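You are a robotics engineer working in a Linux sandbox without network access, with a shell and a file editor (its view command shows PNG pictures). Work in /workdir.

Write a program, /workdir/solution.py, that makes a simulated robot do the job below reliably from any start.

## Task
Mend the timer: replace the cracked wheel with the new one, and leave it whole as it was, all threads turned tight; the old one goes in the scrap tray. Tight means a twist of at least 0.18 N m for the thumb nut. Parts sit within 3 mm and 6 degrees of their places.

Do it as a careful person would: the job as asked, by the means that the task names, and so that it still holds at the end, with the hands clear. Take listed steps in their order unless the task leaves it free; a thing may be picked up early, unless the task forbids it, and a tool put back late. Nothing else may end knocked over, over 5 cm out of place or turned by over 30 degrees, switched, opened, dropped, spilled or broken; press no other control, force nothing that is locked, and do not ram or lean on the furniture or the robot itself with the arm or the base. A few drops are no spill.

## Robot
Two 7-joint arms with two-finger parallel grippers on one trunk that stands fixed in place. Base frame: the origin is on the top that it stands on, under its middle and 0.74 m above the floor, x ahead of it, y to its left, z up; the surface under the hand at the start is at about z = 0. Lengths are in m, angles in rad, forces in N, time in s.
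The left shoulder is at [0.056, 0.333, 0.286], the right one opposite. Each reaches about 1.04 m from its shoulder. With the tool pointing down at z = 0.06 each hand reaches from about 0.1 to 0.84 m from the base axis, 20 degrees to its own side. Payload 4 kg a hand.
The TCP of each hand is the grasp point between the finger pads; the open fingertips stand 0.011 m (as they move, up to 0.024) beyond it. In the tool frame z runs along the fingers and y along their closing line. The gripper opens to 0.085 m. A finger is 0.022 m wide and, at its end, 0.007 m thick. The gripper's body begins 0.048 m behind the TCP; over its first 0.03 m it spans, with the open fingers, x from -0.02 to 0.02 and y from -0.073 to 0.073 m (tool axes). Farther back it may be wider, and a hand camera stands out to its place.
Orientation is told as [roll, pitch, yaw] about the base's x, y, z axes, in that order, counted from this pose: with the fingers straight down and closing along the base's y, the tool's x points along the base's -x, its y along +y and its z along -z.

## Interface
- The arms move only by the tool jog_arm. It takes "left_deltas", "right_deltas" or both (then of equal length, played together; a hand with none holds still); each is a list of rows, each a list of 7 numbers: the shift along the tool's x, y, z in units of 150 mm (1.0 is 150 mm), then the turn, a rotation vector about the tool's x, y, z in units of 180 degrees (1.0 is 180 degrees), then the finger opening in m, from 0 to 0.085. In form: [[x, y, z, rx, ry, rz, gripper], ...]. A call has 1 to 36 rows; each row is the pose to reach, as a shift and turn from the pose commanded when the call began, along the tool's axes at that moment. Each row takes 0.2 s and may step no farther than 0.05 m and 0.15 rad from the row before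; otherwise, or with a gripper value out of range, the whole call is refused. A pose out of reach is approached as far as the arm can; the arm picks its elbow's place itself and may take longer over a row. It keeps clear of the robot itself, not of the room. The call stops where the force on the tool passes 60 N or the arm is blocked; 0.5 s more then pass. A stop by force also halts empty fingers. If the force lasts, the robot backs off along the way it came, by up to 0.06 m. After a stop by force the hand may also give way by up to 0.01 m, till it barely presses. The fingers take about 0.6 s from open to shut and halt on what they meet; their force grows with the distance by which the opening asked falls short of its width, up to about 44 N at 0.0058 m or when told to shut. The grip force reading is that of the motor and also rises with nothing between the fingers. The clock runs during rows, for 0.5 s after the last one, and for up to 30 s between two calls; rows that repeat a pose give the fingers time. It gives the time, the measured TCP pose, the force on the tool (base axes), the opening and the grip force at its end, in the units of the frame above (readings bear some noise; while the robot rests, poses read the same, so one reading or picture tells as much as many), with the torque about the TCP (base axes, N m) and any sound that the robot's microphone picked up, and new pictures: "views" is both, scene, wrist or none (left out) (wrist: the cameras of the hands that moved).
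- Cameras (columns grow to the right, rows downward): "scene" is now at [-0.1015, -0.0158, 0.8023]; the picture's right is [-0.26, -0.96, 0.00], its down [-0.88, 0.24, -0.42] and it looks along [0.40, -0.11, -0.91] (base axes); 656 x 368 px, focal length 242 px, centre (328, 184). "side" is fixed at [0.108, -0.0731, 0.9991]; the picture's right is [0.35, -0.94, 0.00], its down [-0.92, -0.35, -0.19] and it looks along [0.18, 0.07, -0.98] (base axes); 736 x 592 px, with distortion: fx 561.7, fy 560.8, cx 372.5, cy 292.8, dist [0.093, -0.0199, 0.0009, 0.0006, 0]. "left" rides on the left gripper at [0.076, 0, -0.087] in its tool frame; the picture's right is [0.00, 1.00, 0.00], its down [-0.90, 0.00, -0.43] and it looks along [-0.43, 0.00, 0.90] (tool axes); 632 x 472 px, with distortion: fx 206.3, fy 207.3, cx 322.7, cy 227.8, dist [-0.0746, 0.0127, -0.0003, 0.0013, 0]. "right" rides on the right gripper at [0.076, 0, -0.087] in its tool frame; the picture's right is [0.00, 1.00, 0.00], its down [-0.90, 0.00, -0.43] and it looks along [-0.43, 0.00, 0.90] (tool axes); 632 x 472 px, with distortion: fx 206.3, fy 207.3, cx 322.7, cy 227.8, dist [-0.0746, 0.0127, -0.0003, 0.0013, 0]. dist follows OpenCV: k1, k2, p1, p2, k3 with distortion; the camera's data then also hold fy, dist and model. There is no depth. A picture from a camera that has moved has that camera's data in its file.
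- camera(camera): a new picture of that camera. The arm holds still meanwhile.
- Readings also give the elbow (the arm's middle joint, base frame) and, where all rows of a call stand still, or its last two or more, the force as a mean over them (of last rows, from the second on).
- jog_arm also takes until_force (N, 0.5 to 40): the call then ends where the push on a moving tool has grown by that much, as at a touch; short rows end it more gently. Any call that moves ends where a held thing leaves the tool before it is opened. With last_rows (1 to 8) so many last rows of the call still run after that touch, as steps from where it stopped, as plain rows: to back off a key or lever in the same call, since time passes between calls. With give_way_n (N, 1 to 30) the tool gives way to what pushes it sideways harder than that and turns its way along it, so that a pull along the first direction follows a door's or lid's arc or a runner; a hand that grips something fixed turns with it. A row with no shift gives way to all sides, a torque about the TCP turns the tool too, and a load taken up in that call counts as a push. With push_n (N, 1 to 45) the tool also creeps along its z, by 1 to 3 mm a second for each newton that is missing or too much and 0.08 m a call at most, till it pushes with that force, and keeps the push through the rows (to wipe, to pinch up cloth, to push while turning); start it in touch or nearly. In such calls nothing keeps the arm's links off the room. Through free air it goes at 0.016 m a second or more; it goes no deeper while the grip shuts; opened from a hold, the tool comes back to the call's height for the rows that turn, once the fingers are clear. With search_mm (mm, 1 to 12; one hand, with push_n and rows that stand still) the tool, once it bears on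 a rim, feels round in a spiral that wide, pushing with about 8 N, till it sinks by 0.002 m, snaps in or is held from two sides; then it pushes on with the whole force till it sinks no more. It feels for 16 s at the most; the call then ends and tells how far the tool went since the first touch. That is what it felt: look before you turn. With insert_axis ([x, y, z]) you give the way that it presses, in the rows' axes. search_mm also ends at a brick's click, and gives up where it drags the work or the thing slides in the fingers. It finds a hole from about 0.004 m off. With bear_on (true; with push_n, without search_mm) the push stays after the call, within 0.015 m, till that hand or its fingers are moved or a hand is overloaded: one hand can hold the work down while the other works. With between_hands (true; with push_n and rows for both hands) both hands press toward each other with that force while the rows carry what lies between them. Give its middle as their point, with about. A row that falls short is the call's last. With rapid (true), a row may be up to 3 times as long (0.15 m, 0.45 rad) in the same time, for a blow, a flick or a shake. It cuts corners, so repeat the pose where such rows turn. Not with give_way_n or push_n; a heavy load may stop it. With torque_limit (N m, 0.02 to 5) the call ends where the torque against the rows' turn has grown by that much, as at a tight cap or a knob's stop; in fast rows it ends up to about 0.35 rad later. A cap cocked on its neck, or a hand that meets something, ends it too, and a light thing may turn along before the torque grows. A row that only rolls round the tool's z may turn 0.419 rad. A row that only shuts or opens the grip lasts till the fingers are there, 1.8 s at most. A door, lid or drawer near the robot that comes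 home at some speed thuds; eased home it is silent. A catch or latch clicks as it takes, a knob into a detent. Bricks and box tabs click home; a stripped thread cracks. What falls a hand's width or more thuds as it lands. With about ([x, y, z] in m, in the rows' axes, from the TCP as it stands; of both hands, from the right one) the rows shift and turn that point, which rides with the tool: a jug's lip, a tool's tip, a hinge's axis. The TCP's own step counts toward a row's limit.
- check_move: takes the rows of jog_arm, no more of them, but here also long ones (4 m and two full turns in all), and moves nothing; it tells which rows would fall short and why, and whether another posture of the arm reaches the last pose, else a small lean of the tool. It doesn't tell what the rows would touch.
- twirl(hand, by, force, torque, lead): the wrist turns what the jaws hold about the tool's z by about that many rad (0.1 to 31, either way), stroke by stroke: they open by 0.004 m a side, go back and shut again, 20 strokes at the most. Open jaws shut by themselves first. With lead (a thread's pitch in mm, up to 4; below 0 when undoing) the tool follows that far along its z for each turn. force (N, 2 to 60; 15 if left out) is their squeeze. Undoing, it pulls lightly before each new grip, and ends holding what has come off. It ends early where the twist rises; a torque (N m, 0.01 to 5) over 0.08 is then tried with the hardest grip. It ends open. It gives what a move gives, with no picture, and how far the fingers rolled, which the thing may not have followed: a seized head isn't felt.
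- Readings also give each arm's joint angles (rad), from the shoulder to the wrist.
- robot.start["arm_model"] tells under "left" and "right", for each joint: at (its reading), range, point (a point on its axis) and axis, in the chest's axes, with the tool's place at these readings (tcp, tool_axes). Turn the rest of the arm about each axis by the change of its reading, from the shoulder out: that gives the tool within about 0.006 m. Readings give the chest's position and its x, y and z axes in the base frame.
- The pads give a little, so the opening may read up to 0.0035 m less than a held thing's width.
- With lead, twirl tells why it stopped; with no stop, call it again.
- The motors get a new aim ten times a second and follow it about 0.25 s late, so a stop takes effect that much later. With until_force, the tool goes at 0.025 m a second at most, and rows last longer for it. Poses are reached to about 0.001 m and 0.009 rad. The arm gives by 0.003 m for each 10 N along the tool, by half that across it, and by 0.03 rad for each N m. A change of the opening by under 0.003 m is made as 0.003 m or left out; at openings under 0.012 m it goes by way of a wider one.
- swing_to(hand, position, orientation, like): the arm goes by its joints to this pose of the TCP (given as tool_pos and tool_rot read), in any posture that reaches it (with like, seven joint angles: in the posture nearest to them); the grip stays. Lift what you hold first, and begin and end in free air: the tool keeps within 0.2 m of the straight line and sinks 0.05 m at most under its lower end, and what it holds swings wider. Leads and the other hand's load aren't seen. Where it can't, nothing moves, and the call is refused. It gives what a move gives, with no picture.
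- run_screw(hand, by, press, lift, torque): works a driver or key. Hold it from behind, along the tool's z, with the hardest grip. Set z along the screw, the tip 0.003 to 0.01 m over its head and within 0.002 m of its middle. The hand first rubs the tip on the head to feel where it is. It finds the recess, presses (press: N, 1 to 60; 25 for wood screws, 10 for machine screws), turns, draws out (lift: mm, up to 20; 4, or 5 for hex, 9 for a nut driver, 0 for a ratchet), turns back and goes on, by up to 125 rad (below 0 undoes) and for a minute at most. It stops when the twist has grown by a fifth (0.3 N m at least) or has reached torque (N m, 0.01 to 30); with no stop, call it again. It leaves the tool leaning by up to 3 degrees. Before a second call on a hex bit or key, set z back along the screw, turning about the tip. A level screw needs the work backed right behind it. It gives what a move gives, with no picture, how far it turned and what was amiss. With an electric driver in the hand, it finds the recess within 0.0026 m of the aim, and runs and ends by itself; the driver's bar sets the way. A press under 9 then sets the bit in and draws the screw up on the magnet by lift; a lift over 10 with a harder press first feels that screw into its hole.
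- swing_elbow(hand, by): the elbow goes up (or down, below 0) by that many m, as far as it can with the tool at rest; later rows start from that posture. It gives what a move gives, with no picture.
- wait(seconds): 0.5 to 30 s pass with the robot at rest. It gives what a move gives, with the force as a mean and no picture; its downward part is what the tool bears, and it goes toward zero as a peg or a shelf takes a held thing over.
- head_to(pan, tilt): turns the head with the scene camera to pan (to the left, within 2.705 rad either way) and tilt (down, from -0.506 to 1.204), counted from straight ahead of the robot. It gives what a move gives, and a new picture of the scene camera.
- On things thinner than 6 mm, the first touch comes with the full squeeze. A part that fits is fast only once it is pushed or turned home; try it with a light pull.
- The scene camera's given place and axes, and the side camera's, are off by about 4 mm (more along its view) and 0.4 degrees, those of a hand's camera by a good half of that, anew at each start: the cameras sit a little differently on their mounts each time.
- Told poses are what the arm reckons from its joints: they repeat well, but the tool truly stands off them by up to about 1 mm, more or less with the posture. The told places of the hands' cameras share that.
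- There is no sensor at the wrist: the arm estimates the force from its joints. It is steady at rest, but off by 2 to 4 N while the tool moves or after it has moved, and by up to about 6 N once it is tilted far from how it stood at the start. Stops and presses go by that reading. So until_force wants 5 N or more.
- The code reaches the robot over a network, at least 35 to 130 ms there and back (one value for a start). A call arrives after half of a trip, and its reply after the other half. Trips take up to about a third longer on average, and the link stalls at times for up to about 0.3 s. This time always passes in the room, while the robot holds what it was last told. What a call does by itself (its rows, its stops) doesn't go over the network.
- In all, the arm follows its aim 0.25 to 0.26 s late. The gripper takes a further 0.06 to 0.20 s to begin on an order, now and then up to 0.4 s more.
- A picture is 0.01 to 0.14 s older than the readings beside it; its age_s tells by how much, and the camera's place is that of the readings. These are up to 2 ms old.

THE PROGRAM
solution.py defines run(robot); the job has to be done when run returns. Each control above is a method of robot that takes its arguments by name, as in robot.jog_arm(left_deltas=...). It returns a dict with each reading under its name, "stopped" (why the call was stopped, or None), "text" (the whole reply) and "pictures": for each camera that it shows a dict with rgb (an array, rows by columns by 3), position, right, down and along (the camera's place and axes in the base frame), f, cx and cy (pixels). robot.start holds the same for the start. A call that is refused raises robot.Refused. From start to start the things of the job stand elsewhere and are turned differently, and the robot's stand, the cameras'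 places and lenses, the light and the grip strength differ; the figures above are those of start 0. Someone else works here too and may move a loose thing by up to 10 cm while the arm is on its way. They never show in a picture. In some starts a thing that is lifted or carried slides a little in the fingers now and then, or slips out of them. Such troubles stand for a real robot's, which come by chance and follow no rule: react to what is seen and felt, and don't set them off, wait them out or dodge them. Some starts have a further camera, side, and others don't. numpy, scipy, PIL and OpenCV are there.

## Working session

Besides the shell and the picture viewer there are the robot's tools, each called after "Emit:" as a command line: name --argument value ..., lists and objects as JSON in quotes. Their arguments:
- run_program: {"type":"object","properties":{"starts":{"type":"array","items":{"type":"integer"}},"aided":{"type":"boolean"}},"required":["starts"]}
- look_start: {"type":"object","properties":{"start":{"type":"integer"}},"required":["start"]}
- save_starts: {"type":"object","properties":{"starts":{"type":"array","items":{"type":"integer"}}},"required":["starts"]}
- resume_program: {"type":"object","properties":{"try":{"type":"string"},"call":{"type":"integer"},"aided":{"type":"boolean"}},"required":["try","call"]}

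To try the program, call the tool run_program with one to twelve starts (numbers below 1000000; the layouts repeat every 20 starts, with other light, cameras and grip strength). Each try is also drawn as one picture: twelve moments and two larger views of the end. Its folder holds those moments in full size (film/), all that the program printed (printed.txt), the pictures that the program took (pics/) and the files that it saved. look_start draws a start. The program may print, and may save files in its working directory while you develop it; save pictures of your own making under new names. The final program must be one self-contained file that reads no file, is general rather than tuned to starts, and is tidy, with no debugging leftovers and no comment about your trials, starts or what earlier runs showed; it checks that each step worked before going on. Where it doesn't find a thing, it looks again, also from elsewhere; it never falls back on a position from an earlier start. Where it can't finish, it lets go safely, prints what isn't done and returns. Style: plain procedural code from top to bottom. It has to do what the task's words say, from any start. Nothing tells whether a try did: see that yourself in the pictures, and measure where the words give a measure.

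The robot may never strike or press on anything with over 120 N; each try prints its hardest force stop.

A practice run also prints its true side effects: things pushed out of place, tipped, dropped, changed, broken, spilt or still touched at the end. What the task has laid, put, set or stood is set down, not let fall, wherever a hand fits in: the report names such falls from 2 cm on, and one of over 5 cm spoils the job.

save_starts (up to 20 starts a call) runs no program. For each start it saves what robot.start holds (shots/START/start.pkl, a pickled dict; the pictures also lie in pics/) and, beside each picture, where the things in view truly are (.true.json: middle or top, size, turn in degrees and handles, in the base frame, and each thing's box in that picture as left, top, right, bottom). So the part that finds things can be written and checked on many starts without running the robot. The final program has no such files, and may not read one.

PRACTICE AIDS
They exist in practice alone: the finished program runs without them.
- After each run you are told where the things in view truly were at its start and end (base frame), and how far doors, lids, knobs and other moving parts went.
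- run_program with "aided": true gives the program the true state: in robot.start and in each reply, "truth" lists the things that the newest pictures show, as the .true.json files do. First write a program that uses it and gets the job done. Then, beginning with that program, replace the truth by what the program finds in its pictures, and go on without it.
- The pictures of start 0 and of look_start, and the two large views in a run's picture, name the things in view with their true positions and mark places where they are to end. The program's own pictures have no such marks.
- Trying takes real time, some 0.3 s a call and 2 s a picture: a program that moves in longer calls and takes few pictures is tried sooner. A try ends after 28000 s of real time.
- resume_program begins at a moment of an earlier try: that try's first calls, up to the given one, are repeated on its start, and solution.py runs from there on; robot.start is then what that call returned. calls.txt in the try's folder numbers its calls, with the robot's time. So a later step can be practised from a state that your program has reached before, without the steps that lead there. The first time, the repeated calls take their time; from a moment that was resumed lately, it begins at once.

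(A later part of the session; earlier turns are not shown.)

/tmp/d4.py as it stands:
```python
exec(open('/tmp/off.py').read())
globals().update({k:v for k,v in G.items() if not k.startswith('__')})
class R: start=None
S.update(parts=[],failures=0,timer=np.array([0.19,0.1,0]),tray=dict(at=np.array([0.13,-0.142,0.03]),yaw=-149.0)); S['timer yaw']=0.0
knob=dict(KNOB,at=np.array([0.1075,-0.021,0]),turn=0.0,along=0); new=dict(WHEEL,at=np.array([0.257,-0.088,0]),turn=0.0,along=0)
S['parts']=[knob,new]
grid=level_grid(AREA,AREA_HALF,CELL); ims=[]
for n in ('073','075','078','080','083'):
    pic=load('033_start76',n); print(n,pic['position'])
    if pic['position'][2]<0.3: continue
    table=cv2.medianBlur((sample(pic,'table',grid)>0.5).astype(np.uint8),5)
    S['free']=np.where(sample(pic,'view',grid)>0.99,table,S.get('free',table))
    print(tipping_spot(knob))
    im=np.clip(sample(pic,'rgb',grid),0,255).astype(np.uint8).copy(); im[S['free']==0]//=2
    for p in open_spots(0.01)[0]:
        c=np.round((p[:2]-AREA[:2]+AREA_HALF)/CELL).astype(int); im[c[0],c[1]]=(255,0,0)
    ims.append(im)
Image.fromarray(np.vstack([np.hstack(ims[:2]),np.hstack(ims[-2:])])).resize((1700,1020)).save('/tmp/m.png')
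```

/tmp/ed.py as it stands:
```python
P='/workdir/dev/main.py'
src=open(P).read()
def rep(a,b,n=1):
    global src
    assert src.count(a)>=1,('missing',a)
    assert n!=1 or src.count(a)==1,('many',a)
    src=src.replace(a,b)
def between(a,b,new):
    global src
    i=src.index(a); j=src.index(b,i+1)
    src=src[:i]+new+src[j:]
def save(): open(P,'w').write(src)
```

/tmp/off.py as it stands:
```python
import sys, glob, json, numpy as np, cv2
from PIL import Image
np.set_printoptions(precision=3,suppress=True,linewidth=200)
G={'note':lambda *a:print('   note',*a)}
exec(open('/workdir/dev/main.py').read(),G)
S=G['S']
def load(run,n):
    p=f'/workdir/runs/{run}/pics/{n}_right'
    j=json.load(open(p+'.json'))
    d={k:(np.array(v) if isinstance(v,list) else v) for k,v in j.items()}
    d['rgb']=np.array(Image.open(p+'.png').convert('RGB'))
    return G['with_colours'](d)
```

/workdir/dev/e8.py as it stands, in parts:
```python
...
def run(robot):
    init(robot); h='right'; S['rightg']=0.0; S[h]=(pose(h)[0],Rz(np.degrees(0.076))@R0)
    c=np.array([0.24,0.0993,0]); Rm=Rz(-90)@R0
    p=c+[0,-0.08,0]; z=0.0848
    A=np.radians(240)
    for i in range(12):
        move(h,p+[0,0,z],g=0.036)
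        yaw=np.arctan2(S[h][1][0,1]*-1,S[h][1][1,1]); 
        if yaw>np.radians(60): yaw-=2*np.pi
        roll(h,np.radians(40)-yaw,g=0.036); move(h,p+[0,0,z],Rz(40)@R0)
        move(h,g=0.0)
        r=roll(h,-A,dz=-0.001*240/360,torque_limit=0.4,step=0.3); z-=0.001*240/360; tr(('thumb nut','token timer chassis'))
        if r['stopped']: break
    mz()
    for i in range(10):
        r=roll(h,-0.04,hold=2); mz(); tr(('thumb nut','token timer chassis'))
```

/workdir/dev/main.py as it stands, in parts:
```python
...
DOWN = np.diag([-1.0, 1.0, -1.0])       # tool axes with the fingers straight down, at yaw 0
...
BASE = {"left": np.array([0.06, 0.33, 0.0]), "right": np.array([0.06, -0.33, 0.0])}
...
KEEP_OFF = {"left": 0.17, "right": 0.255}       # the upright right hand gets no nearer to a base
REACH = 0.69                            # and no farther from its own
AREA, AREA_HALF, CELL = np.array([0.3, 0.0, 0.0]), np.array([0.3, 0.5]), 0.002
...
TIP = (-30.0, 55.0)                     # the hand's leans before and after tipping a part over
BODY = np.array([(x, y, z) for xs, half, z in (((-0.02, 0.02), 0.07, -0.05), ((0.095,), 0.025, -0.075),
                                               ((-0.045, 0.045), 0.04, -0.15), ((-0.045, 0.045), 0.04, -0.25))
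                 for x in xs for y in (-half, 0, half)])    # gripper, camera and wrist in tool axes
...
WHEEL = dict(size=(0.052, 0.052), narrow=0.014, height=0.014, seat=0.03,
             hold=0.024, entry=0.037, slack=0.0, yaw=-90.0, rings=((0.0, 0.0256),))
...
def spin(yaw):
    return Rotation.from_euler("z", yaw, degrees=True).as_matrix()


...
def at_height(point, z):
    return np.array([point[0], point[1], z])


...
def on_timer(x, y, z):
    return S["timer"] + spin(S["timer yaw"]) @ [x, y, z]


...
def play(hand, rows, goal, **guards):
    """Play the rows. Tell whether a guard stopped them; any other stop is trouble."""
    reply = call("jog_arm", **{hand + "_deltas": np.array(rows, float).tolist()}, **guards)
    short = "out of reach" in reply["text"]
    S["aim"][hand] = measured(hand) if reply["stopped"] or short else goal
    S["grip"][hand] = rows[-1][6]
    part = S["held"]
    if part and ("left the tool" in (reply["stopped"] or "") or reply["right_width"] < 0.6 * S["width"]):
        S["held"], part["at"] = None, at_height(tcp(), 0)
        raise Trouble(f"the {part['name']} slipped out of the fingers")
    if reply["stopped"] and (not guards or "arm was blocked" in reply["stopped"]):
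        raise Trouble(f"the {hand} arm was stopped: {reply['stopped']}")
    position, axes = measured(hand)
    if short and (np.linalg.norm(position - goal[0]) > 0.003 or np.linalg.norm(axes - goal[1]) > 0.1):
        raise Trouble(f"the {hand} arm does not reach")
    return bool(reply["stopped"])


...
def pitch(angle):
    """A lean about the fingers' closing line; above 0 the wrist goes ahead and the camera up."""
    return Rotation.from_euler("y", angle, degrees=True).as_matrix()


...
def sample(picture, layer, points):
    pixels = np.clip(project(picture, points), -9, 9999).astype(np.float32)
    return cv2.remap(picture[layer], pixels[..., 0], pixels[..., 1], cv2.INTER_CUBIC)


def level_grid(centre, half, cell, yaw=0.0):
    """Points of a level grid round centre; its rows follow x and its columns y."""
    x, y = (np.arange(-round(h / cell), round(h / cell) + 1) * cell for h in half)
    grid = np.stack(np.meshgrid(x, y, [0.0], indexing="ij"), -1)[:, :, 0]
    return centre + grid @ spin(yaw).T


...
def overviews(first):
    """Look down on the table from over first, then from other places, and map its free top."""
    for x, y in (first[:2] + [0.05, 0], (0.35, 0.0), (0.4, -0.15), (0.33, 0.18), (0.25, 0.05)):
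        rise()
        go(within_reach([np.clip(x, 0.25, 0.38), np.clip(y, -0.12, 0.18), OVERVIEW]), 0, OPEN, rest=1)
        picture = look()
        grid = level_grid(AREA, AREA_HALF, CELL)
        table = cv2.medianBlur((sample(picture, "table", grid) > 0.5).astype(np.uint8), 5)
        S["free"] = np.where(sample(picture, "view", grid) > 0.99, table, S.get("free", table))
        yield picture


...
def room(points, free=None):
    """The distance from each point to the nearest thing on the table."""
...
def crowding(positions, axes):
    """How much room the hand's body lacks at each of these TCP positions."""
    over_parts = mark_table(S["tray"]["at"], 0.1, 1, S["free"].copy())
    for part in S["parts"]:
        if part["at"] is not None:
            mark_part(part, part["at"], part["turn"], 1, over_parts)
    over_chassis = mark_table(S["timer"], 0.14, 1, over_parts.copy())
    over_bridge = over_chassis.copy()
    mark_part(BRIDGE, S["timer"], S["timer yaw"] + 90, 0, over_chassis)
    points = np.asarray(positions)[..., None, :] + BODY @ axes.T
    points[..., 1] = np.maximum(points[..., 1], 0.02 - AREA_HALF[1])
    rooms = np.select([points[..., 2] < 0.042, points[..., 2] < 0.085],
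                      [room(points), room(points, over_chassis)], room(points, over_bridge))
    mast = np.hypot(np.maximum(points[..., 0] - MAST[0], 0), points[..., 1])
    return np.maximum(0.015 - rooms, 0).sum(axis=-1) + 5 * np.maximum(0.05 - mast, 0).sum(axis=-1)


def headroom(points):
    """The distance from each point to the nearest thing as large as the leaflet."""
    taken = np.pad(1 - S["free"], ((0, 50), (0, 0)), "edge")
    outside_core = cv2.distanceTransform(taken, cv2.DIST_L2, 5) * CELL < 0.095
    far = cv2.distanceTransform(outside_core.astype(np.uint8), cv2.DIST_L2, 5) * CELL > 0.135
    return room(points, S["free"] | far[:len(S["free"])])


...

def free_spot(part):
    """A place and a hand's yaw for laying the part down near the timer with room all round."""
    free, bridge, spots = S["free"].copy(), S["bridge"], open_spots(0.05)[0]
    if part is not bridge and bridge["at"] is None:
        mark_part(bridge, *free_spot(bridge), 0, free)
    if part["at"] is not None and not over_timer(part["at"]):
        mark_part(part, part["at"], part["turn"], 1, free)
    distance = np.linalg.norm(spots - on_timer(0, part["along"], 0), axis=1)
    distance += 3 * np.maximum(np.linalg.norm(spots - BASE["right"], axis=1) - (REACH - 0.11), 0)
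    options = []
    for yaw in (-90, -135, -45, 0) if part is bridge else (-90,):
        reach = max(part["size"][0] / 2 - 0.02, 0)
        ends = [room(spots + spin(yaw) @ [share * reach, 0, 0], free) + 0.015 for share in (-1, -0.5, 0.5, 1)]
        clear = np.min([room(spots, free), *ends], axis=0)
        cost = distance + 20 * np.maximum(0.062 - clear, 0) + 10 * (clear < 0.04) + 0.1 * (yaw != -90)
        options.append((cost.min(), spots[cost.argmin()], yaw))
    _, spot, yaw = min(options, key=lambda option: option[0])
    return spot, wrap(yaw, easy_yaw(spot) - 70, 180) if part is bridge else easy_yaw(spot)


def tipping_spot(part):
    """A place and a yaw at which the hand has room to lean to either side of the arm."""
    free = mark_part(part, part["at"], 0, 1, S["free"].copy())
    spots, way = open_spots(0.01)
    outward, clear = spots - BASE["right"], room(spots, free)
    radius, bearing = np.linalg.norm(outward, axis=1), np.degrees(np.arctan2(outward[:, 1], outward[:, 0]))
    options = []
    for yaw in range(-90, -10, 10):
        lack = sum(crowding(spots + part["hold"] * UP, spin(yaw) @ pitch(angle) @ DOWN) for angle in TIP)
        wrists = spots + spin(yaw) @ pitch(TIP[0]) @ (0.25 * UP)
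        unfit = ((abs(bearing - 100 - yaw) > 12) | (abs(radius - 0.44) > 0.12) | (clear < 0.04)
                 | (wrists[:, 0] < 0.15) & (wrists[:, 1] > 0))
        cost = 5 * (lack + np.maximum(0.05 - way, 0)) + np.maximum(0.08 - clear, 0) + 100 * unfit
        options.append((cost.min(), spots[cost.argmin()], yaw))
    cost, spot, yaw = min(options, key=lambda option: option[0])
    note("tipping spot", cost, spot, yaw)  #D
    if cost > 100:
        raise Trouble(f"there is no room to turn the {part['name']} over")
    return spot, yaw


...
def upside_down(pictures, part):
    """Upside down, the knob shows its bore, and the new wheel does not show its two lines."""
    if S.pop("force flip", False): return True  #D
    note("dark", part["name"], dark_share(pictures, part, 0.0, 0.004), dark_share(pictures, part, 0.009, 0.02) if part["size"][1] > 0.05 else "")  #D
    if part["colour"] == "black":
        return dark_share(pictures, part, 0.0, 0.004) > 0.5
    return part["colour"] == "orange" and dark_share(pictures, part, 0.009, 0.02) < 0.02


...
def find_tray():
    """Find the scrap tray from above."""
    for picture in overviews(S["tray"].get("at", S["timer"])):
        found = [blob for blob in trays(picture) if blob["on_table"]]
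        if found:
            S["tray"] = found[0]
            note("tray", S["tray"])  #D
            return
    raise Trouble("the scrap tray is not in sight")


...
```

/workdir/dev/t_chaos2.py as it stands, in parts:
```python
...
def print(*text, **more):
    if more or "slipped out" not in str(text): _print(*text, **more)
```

```bash
cd /workdir && cat dev/t_flip.py; cat > /tmp/d5.py <<'EOF'
exec(open('/tmp/off.py').read())
G['note']=lambda *a:None
globals().update({k:v for k,v in G.items() if not k.startswith('__')})
import os,re
grid=level_grid(AREA,AREA_HALF,CELL)
ims=[]
for lay in range(20):
    tr=None
    for f in glob.glob(f'/workdir/shots/{lay}/**/*.true.json',recursive=True):
        j=json.load(open(f)); j=j if isinstance(j,list) else j.get('things',j)
        tr=tr or {}
        for t in j:
            if 'centre' in t: tr[t['name']]=t
    if not tr: print(lay,'none'); continue
    runs=[r for r in sorted(os.listdir('/workdir/runs')) if int(r.split('start')[1])%20==lay and r[:3] in('029','030','032','028')]
    best=None
    for r in runs:
        for f in sorted(glob.glob(f'/workdir/runs/{r}/pics/*_right.json'))[:30]:
            p=np.array(json.load(open(f))['position'])
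            if p[2]>0.39 and not os.path.basename(f).startswith('000'):
                d=np.hypot(p[0]-0.174,p[1])
                if best is None or d<best[0]: best=(d,r,os.path.basename(f)[:3],p)
    if best is None: print(lay,'no run'); continue
    pic=load(best[1],best[2])
    ch=tr['token timer chassis']; ty=tr['scrap tray']; nw=tr['new wheel']
    S.clear()
    S.update(failures=0,timer=at_height(ch['centre'],0),tray=dict(at=at_height(ty['centre'],0.03),yaw=ty['yaw'])); S['timer yaw']=ch['yaw']+90
    new=dict(WHEEL,at=at_height(nw['centre'],0),turn=0.0,along=0,name='w'); S['parts']=[new]
    S['free']=cv2.medianBlur((sample(pic,'table',grid)>0.5).astype(np.uint8),5)
    out=[]
    G['note']=lambda *a:out.append(a)
    try: spot,yaw=G['tipping_spot'](new)
    except Exception as e: print(lay,e); continue
    print(lay,best[1:],'timer',S['timer'][:2],'leaflet',tr['leaflet']['centre'][:2],tr['leaflet']['yaw'],'->',round(out[0][1],2),spot[:2],yaw)
    im=np.clip(sample(pic,'rgb',grid),0,255).astype(np.uint8).copy()
    cell=lambda p:tuple(int(v) for v in np.round((p[:2]-AREA[:2]+AREA_HALF)/CELL)[::-1])
    lf=tr['leaflet']; cs=[np.array(lf['centre'])+spin(lf['yaw'])@[a*0.21,b*0.0965,0] for a,b in((1,1),(1,-1),(-1,-1),(-1,1))]
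    cv2.polylines(im,[np.array([cell(c) for c in cs])],True,(255,255,0),1)
    for a,col in zip(TIP,((255,0,0),(0,0,255))):
        for p in spot+BODY@(spin(yaw)@pitch(a)@DOWN).T: cv2.circle(im,cell(p),3,col,-1)
    cv2.circle(im,cell(spot),6,(255,255,255),-1); cv2.putText(im,str(lay),(5,30),0,1,(255,255,255),2)
    ims.append(im)
while len(ims)%4: ims.append(ims[0]*0)
Image.fromarray(np.vstack([np.hstack(ims[i:i+4]) for i in range(0,len(ims),4)])).save('/tmp/m.png')
EOF
python /tmp/d5.py
```

```text
def attempt(name, f, *a):
    for S["failures"] in range(7):
        note("=====", name)
        try:
            f(*a); S["failures"] = 0; return True
        except (Trouble, S["robot"].Refused) as t:
            print(name, t); note("!!!!!", t); S["failures"] += 1; make_safe()
    return False
def _run(robot):
    knob, rn, ln, bridge, old, new = begin(robot)
    get_ready(); study_timer(); find_tray(); seek(new)
    attempt("knob off", remove, knob, pull_off)
    attempt("nut off", remove, rn, unscrew)
    def relay(part):
        fetch(part); put_down(part, *free_spot(part))
    for part in (new, knob, rn):
        S["force flip"] = True
        attempt("flip " + part["name"], relay, part)
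    attempt("nut on", screw_on, rn)
0 ('028_start40', '128', array([ 0.207, -0.021,  0.406])) timer [0.24 0.1 ] leaflet [0.586, 0.009] -87.0 -> 0.0 [ 0.42 -0.3 ] -90
1 ('032_start121', '008', array([0.275, 0.001, 0.407])) timer [0.29 0.1 ] leaflet [0.521, 0.179] -84.0 -> 0.04 [ 0.43 -0.31] -90Traceback (most recent call last):
  File "/tmp/d5.py", line 24, in <module>
    pic=load(best[1],best[2])
  File "<string>", line 9, in load
FileNotFoundError: [Errno 2] No such file or directory: '/workdir/runs/029_start62/pics/105_right.json'
```

```bash
cd /workdir && sed -i "s/os.path.basename(f)\[:3\],p)/os.path.basename(f).split('_')[0],p)/; s/\[:30\]:/[:400]:/; s/if r\[:3\]/if r[:3]/; s/r\[:3\] in('029','030','032','028')/r[:3]>='020'/" /tmp/d5.py && python /tmp/d5.py
```

```text
0 ('028_start40', '128', array([ 0.207, -0.021,  0.406])) timer [0.24 0.1 ] leaflet [0.586, 0.009] -87.0 -> 0.0 [ 0.42 -0.3 ] -90
1 ('032_start121', '382', array([ 0.209, -0.022,  0.406])) timer [0.29 0.1 ] leaflet [0.521, 0.179] -84.0 -> 0.09 [ 0.43 -0.32] -90
2 ('021_start102', '416', array([ 0.202, -0.018,  0.407])) timer [0.29 0.1 ] leaflet [0.552, 0.04] -102.0 -> 0.16 [ 0.26 -0.08] -50
3 ('032_start123', '236', array([ 0.203, -0.019,  0.406])) timer [0.29 0.1 ] leaflet [0.558, 0.199] -80.0 -> 0.1 [ 0.43 -0.32] -90
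4 ('020_start4', '346', array([ 0.183, -0.005,  0.407])) timer [0.29 0.15] leaflet [0.64, 0.035] -89.0 -> 0.0 [ 0.38 -0.32] -90
5 ('032_start125', '217', array([ 0.213, -0.025,  0.407])) timer [0.24 0.05] leaflet [0.558, 0.026] -83.0 -> 0.1 [ 0.43 -0.31] -90
6 ('032_start126', '420', array([ 0.203, -0.018,  0.407])) timer [0.24 0.1 ] leaflet [0.472, 0.018] -84.0 -> 0.2 [ 0.31 -0.13] -70
7 ('021_start107', '195', array([ 0.246, -0.052,  0.407])) timer [0.29 0.1 ] leaflet [0.623, 0.073] -87.0 -> 0.0 [ 0.38 -0.32] -90
8 ('021_start108', '244', array([ 0.196, -0.016,  0.408])) timer [0.29 0.1 ] leaflet [0.514, 0.17] -96.0 -> 0.14 [ 0.43 -0.32] -90
9 ('021_start109', '308', array([ 0.185, -0.007,  0.407])) timer [0.29 0.15] leaflet [0.534, 0.153] -97.0 -> 0.17 [ 0.4  -0.32] -90
10 ('020_start10', '455', array([ 0.21 , -0.023,  0.406])) timer [0.29 0.1 ] leaflet [0.635, 0.236] -94.0 -> 0.04 [ 0.42 -0.26] -90
11 ('029_start71', '685', array([ 0.179, -0.001,  0.407])) timer [0.29 0.15] leaflet [0.551, 0.211] -102.0 -> 0.05 [ 0.24 -0.04] -50
12 ('033_start72', '105', array([0.174, 0.049, 0.406])) timer [0.24 0.05] leaflet [0.525, 0.078] -89.0 -> 0.0 [ 0.36 -0.21] -90
13 ('020_start33', '444', array([ 0.182, -0.006,  0.407])) timer [0.24 0.15] leaflet [0.51, 0.068] -99.0 -> 0.0 [ 0.38 -0.32] -90
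14 ('030_start114', '361', array([ 0.202, -0.017,  0.406])) timer [0.29 0.1 ] leaflet [0.533, 0.027] -91.0 -> 0.23 [ 0.3  -0.11] -50
15 ('020_start35', '639', array([0.173, 0.01 , 0.407])) timer [0.19 0.2 ] leaflet [0.463, 0.081] -92.0 -> 0.07 [ 0.38 -0.32] -90Traceback (most recent call last):
  File "/tmp/d5.py", line 25, in <module>
    ch=tr['token timer chassis']; ty=tr['scrap tray']; nw=tr['new wheel']
                                     ~~^^^^^^^^^^^^^^
KeyError: 'scrap tray'
```

```bash
cd /workdir && sed -i "s/ty=tr\['scrap tray'\]/ty=tr.get('scrap tray',dict(centre=[0.13,-0.142,0],yaw=-149))/" /tmp/d5.py && python /tmp/d5.py | tail -5
```

```text
15 ('020_start35', '639', array([0.173, 0.01 , 0.407])) timer [0.19 0.2 ] leaflet [0.463, 0.081] -92.0 -> 0.07 [ 0.38 -0.32] -90
16 ('033_start76', '075', array([0.173, 0.009, 0.406])) timer [0.19 0.1 ] leaflet [0.447, 0.07] -105.0 -> 0.14 [ 0.38 -0.32] -90
17 ('032_start137', '288', array([0.174, 0.019, 0.407])) timer [0.29 0.1 ] leaflet [0.608, 0.028] -74.0 -> 0.19 [ 0.39 -0.13] -70
18 ('020_start18', '514', array([ 0.203, -0.019,  0.406])) timer [0.29 0.1 ] leaflet [0.547, 0.02] -98.0 -> 0.25 [ 0.29 -0.1 ] -50
19 ('020_start19', '294', array([ 0.238, -0.048,  0.407])) timer [0.29 0.1 ] leaflet [0.58, 0.165] -109.0 -> 0.03 [ 0.44 -0.3 ] -90
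```

View /tmp/m.png

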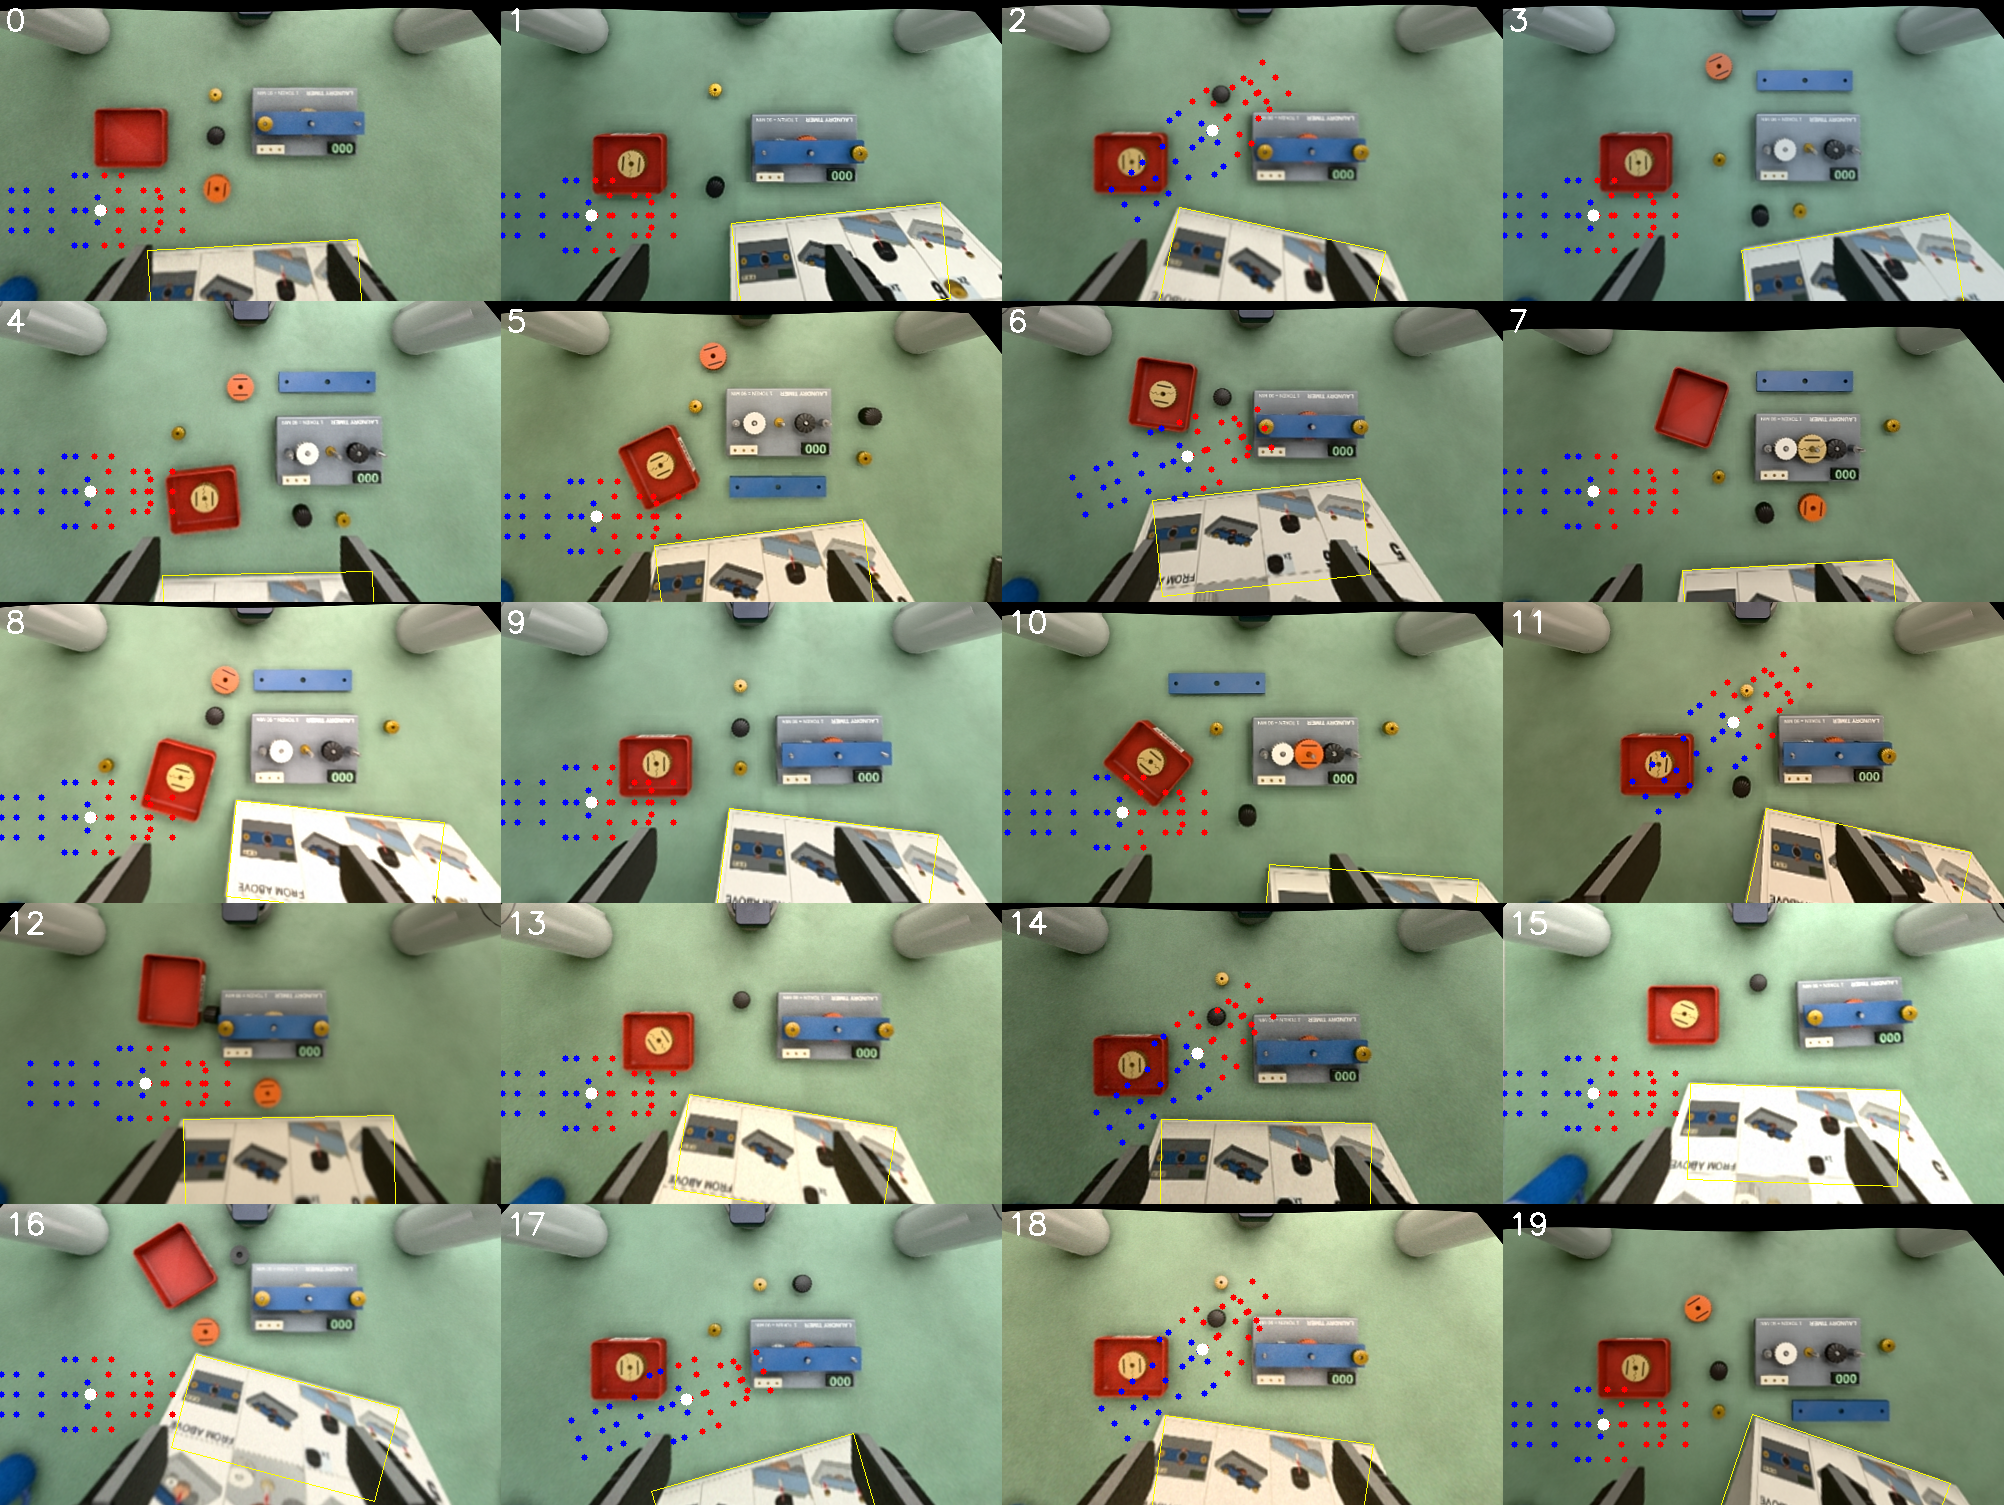

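```bash
cd /workdir && cat > /tmp/d6.py <<'EOF'
import glob,json
for lay in range(20):
    tr={}
    for f in glob.glob(f'/workdir/shots/{lay}/**/*.true.json',recursive=True):
        j=json.load(open(f)); j=j if isinstance(j,list) else j.get('things',j)
        for t in j:
            if 'centre' in t: tr[t['name']]=t
    print(lay,[(n,t['centre'],t.get('size')) for n,t in tr.items() if t['centre'][1]<-0.3])
EOF
python /tmp/d6.py; grep -h "TRUE" runs/0[23]*/log.txt | grep -v "nut\|wheel\|knob\|gear\|bridge\|chassis\|tray\|leaflet" | sort | uniq -c | grep ", -0\.[3-9]" | cut -c1-120
```

```text
0 []
1 [('porch mug', [0.65, -0.45, 0.048], [0.116, 0.078, 0.095])]
2 [('porch mug', [0.65, -0.45, 0.048], [0.116, 0.078, 0.095])]
3 []
4 []
5 [('porch mug', [0.6, -0.5, 0.048], [0.116, 0.078, 0.095])]
6 []
7 []
8 []
9 []
10 [('porch mug', [0.65, -0.45, 0.048], [0.116, 0.078, 0.095])]
11 []
12 []
13 [('porch mug', [0.6, -0.4, 0.048], [0.116, 0.078, 0.095])]
14 []
15 []
16 [('porch mug', [0.55, -0.45, 0.048], [0.116, 0.078, 0.095])]
17 []
18 []
19 []
      4         TRUE porch mug ([0.55, -0.35, 0.048], 50.0, 0)
      2         TRUE porch mug ([0.55, -0.45, 0.048], 50.0, 0)
      2         TRUE porch mug ([0.6, -0.4, 0.048], 50.0, 0)
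      3         TRUE porch mug ([0.6, -0.45, 0.048], 50.0, 0)
      3         TRUE porch mug ([0.6, -0.5, 0.048], 50.0, 0)
      2         TRUE porch mug ([0.65, -0.4, 0.048], 50.0, 0)
     15         TRUE porch mug ([0.65, -0.45, 0.048], 50.0, 0)
```

```bash
cd /workdir && cat > /tmp/e.py <<'EOF'
exec(open('/tmp/ed.py').read())
rep('''    """Look down on the table from over first, then from other places, and map its free top."""
''','''    """Look down on the table from over first, then from other places.

    Two maps are kept: where its top is seen to be free now, and where it has ever been seen.
    """
''')
rep('''S.get("free", table))
''','''S.get("free", table))
        S["seen"] = S["free"] | S.get("seen", 0)
''')
rep('''    over_bridge = over_chassis.copy()
''','''    over_bridge = over_chassis | S["seen"]
''')
between('def headroom(points):','def free_spot(part):','''def headroom(points, layer="free"):
    """The distance from each point to the nearest thing as large as the leaflet."""
    taken = np.pad(1 - S[layer], ((0, 50), (0, 0)), "edge")
    outside_core = cv2.distanceTransform(taken, cv2.DIST_L2, 5) * CELL < 0.095
    far = cv2.distanceTransform(outside_core.astype(np.uint8), cv2.DIST_L2, 5) * CELL > 0.135
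    return room(points, S[layer] | far[:len(S[layer])])


def open_spots(layer, margin):
    """Places in easy reach whose way from the timer keeps off large things, and by how much."""
    spots = level_grid(AREA, (0.14, 0.32), 0.01).reshape(-1, 3)
    right, left = (np.linalg.norm(spots - BASE[hand], axis=1) for hand in ("right", "left"))
    spots = spots[(right > KEEP_OFF["right"] + 0.01) & (right < REACH - 0.02)
                  & (left > KEEP_OFF["left"] + 0.02)]
    ways = S["timer"] + np.linspace(0.3, 1, 12)[:, None, None] * (spots - S["timer"])
    clear = headroom(ways, layer).min(axis=0)
    wide = clear >= min(margin, np.percentile(clear, 80))
    return spots[wide], clear[wide]


''')
rep('open_spots(0.05)[0]','open_spots("free", 0.05)[0]')
rep('open_spots(0.01)','open_spots("seen", 0.01)')
save()
EOF
python /tmp/e.py && sed -i "s/open_spots(0.01)/open_spots('seen',0.01)/; s/^    print(tipping_spot(knob))/    S['seen']=S['free']|S.get('seen',0); print(tipping_spot(knob))/" /tmp/d4.py && python /tmp/d4.py
cat > /tmp/d7.py <<'EOF'
src=open('/tmp/d5.py').read()
src=src.replace("    out=[]\n","""    S['seen']=S['free'].copy()
    r=[x for x in runs if x[:3] in('021','030','032','033')][-1]; k=0
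    for f in sorted(glob.glob(f'/workdir/runs/{r}/pics/*_right.json'))[1:]:
        if json.load(open(f))['position'][2]>0.39 and k<4:
            q=load(r,os.path.basename(f).split('_')[0]); t=cv2.medianBlur((sample(q,'table',grid)>0.5).astype(np.uint8),5)
            S['seen']=t if k==0 else S['seen']|t; k+=1
    S['seen']|=S['free']
    out=[]
""")
exec(src)
EOF
python /tmp/d7.py | sed 's/(.*timer/timer/'
```

```text
073 [0.174 0.101 0.407]
   note tipping spot 0.3492170386016369 [ 0.38 -0.32  0.  ] -90
(array([ 0.38, -0.32,  0.  ]), -90)
075 [0.173 0.009 0.406]
   note tipping spot 0.139999995008111 [ 0.38 -0.32  0.  ] -90
(array([ 0.38, -0.32,  0.  ]), -90)
078 [0.274 0.    0.407]
   note tipping spot 0.14909299090504646 [ 0.38 -0.32  0.  ] -90
(array([ 0.38, -0.32,  0.  ]), -90)
080 [ 0.303 -0.119  0.406]
   note tipping spot 0.004999996162950993 [ 0.38 -0.32  0.  ] -90
(array([ 0.38, -0.32,  0.  ]), -90)
083 [0.253 0.181 0.407]
   note tipping spot 0.37884342670440674 [ 0.38 -0.32  0.  ] -90
(array([ 0.38, -0.32,  0.  ]), -90)
0 timer [0.24 0.1 ] leaflet [0.586, 0.009] -87.0 -> 0.0 [ 0.42 -0.3 ] -90
1 timer [0.29 0.1 ] leaflet [0.521, 0.179] -84.0 -> 0.08 [ 0.44 -0.31] -90
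2 timer [0.29 0.1 ] leaflet [0.552, 0.04] -102.0 -> 0.1 [ 0.26 -0.08] -50
3 timer [0.29 0.1 ] leaflet [0.558, 0.199] -80.0 -> 0.03 [ 0.43 -0.32] -90
4 timer [0.29 0.15] leaflet [0.64, 0.035] -89.0 -> 0.0 [ 0.38 -0.32] -90
5 timer [0.24 0.05] leaflet [0.558, 0.026] -83.0 -> 0.09 [ 0.43 -0.31] -90
6 timer [0.24 0.1 ] leaflet [0.472, 0.018] -84.0 -> 0.2 [ 0.31 -0.13] -60
7 timer [0.29 0.1 ] leaflet [0.623, 0.073] -87.0 -> 0.0 [ 0.37 -0.25] -90
8 timer [0.29 0.1 ] leaflet [0.514, 0.17] -96.0 -> 0.11 [ 0.43 -0.32] -90
9 timer [0.29 0.15] leaflet [0.534, 0.153] -97.0 -> 0.1 [ 0.41 -0.32] -90
10 timer [0.29 0.1 ] leaflet [0.635, 0.236] -94.0 -> 0.02 [ 0.44 -0.3 ] -90
11 timer [0.29 0.15] leaflet [0.551, 0.211] -102.0 -> 0.02 [ 0.25 -0.05] -50
12 timer [0.24 0.05] leaflet [0.525, 0.078] -89.0 -> 0.0 [ 0.36 -0.21] -90
13 timer [0.24 0.15] leaflet [0.51, 0.068] -99.0 -> 0.0 [ 0.38 -0.32] -90
14 timer [0.29 0.1 ] leaflet [0.533, 0.027] -91.0 -> 0.16 [ 0.3  -0.11] -50
15 timer [0.19 0.2 ] leaflet [0.463, 0.081] -92.0 -> 0.05 [ 0.38 -0.32] -90
16 timer [0.19 0.1 ] leaflet [0.447, 0.07] -105.0 -> 0.14 [ 0.38 -0.32] -90
17 timer [0.29 0.1 ] leaflet [0.608, 0.028] -74.0 -> 0.1 [ 0.42 -0.01] -70
18 timer [0.29 0.1 ] leaflet [0.547, 0.02] -98.0 -> 0.18 [ 0.3  -0.11] -50
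19 timer [0.29 0.1 ] leaflet [0.58, 0.165] -109.0 -> 0.03 [ 0.44 -0.3 ] -90
```

```bash
cd /workdir && sed -i 's/find_tray(); seek(new)/find_tray(); find_new_wheel(new)/' dev/t_flip.py && dev/build dev/t_flip.py
```

```text
1567 solution.py
```

Emit:
run_program --starts '[76,66,77]' --aided true

```text
start 76: the program ran to its end; ended at 1323 s after 657 calls; force stops 0; side effects: none; picture: runs/034_start76/film.png
truly, at the start (base frame, m): timer bridge middle [0.19, 0.1, 0.05], turned -90.0 degrees; ratchet gear middle [0.19, 0.145, 0.037], turned -90.0 degrees; new wheel middle [0.257, -0.088, 0.007], turned 93.0 degrees; timer gear middle [0.19, 0.053, 0.037], turned -90.0 degrees; thumb nut middle [0.19, 0.18, 0.061], turned -90.0 degrees; thumb nut middle [0.19, 0.02, 0.061], turned -90.0 degrees; winding knob middle [0.19, 0.1, 0.066], turned -90.0 degrees; cracked wheel middle [0.19, 0.1, 0.037], turned -90.0 degrees; meter scrap top [0.13, -0.142, 0.004], turned -149.0 degrees; leaflet middle [0.447, 0.069, 0.133], turned -105.0 degrees; token timer chassis middle [0.19, 0.1, 0.034], turned -90.0 degrees; scrap tray middle [0.13, -0.142, 0.015], turned -149.0 degrees; repairs book middle [0.55, 0.62, 0.007], turned -10.0 degrees
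truly, at the end (base frame, m): timer bridge middle [0.189, 0.099, 0.05], turned -90.0 degrees; ratchet gear middle [0.19, 0.144, 0.037], turned -90.0 degrees; new wheel middle [0.23, -0.06, 0.007], turned 174.0 degrees; timer gear middle [0.189, 0.052, 0.037], turned -90.0 degrees; thumb nut middle [0.19, 0.179, 0.061], turned -90.0 degrees; thumb nut middle [0.189, 0.019, 0.061], turned -103.0 degrees; winding knob middle [0.301, -0.12, 0.011], turned -127.0 degrees; cracked wheel middle [0.189, 0.099, 0.037], turned -90.0 degrees; meter scrap top [0.13, -0.142, 0.004], turned -149.0 degrees; token timer chassis middle [0.189, 0.099, 0.034], turned -90.0 degrees; scrap tray middle [0.13, -0.142, 0.015], turned -149.0 degrees; leaflet middle [0.488, 0.094, 0.133], turned -96.0 degrees; repairs book middle [0.55, 0.62, 0.007], turned -10.0 degrees
flip knob the knob slipped out of the fingers
nut on the right nut slipped out of the fingers
nut on the right nut takes no hold on the thread, as when it is upside down

start 66: the program ran to its end; ended at 1240 s after 600 calls; force stops 0; side effects: none; picture: runs/034_start66/film.png
truly, at the start (base frame, m): timer bridge middle [0.24, 0.1, 0.05], turned -90.0 degrees; ratchet gear middle [0.24, 0.145, 0.037], turned -90.0 degrees; new wheel middle [0.121, 0.054, 0.007], turned 138.0 degrees; timer gear middle [0.24, 0.053, 0.037], turned -90.0 degrees; thumb nut middle [0.24, 0.18, 0.061], turned -90.0 degrees; thumb nut middle [0.24, 0.02, 0.061], turned -90.0 degrees; winding knob middle [0.24, 0.1, 0.066], turned -90.0 degrees; cracked wheel middle [0.24, 0.1, 0.037], turned -90.0 degrees; meter scrap top [0.185, -0.172, 0.004], turned -8.0 degrees; leaflet middle [0.472, 0.018, 0.133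], turned -84.0 degrees; token timer chassis middle [0.24, 0.1, 0.034], turned -90.0 degrees; scrap tray middle [0.185, -0.172, 0.015], turned -8.0 degrees
truly, at the end (base frame, m): timer bridge middle [0.24, 0.1, 0.05], turned -90.0 degrees; ratchet gear middle [0.24, 0.145, 0.037], turned -90.0 degrees; new wheel middle [0.31, 0.28, 0.007], turned -166.0 degrees; timer gear middle [0.24, 0.053, 0.037], turned -90.0 degrees; thumb nut middle [0.24, 0.18, 0.061], turned -90.0 degrees; thumb nut middle [0.24, 0.02, 0.061], turned 163.0 degrees; winding knob middle [0.21, -0.05, 0.011], turned -147.0 degrees; cracked wheel middle [0.24, 0.1, 0.037], turned -90.0 degrees; meter scrap top [0.185, -0.172, 0.004], turned -8.0 degrees; token timer chassis middle [0.24, 0.1, 0.034], turned -90.0 degrees; scrap tray middle [0.185, -0.172, 0.015], turned -8.0 degrees; leaflet middle [0.472, 0.018, 0.133], turned -84.0 degrees; repairs book middle [0.6, 0.62, 0.007], turned -10.0 degrees
flip new wheel the new wheel slipped out of the fingers
flip knob the fingers did not close on the knob
nut on the right nut takes no hold on the thread, as when it is upside down

start 77: the program ran to its end; ended at 1355 s after 659 calls; force stops 0; side effects: none; picture: runs/034_start77/film.png
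truly, at the start (base frame, m): timer bridge middle [0.29, 0.1, 0.05], turned -90.0 degrees; ratchet gear middle [0.29, 0.145, 0.037], turned -90.0 degrees; new wheel middle [0.356, -0.103, 0.007], turned 35.0 degrees; timer gear middle [0.29, 0.053, 0.037], turned -90.0 degrees; thumb nut middle [0.29, 0.18, 0.061], turned -90.0 degrees; thumb nut middle [0.29, 0.02, 0.061], turned -90.0 degrees; winding knob middle [0.29, 0.1, 0.066], turned -90.0 degrees; cracked wheel middle [0.29, 0.1, 0.037], turned -90.0 degrees; meter scrap top [0.32, -0.23, 0.004], turned -90.0 degrees; leaflet middle [0.608, 0.028, 0.133], turned -74.0 degrees; scrap tray middle [0.32, -0.23, 0.015], turned -90.0 degrees; token timer chassis middle [0.29, 0.1, 0.034], turned -90.0 degrees
truly, at the end (base frame, m): timer bridge middle [0.291, 0.099, 0.05], turned -89.0 degrees; ratchet gear middle [0.291, 0.144, 0.037], turned -89.0 degrees; new wheel middle [0.42, 0.0, 0.007], turned -164.0 degrees; timer gear middle [0.291, 0.052, 0.037], turned -89.0 degrees; thumb nut middle [0.29, 0.179, 0.061], turned -89.0 degrees; thumb nut middle [0.292, 0.019, 0.061], turned -41.0 degrees; winding knob middle [0.419, 0.11, 0.011], turned 160.0 degrees; cracked wheel middle [0.291, 0.099, 0.037], turned -89.0 degrees; meter scrap top [0.32, -0.23, 0.004], turned -90.0 degrees; token timer chassis middle [0.291, 0.099, 0.034], turned -89.0 degrees; scrap tray middle [0.32, -0.23, 0.015], turned -90.0 degrees; leaflet middle [0.62, 0.037, 0.133], turned -71.0 degrees; repairs book middle [0.65, 0.62, 0.007], turned -10.0 degrees
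flip new wheel the new wheel slipped out of the fingers
flip right nut the right nut slipped out of the fingers
flip right nut the right nut slipped out of the fingers
nut on the right nut takes no hold on the thread, as when it is upside down
```

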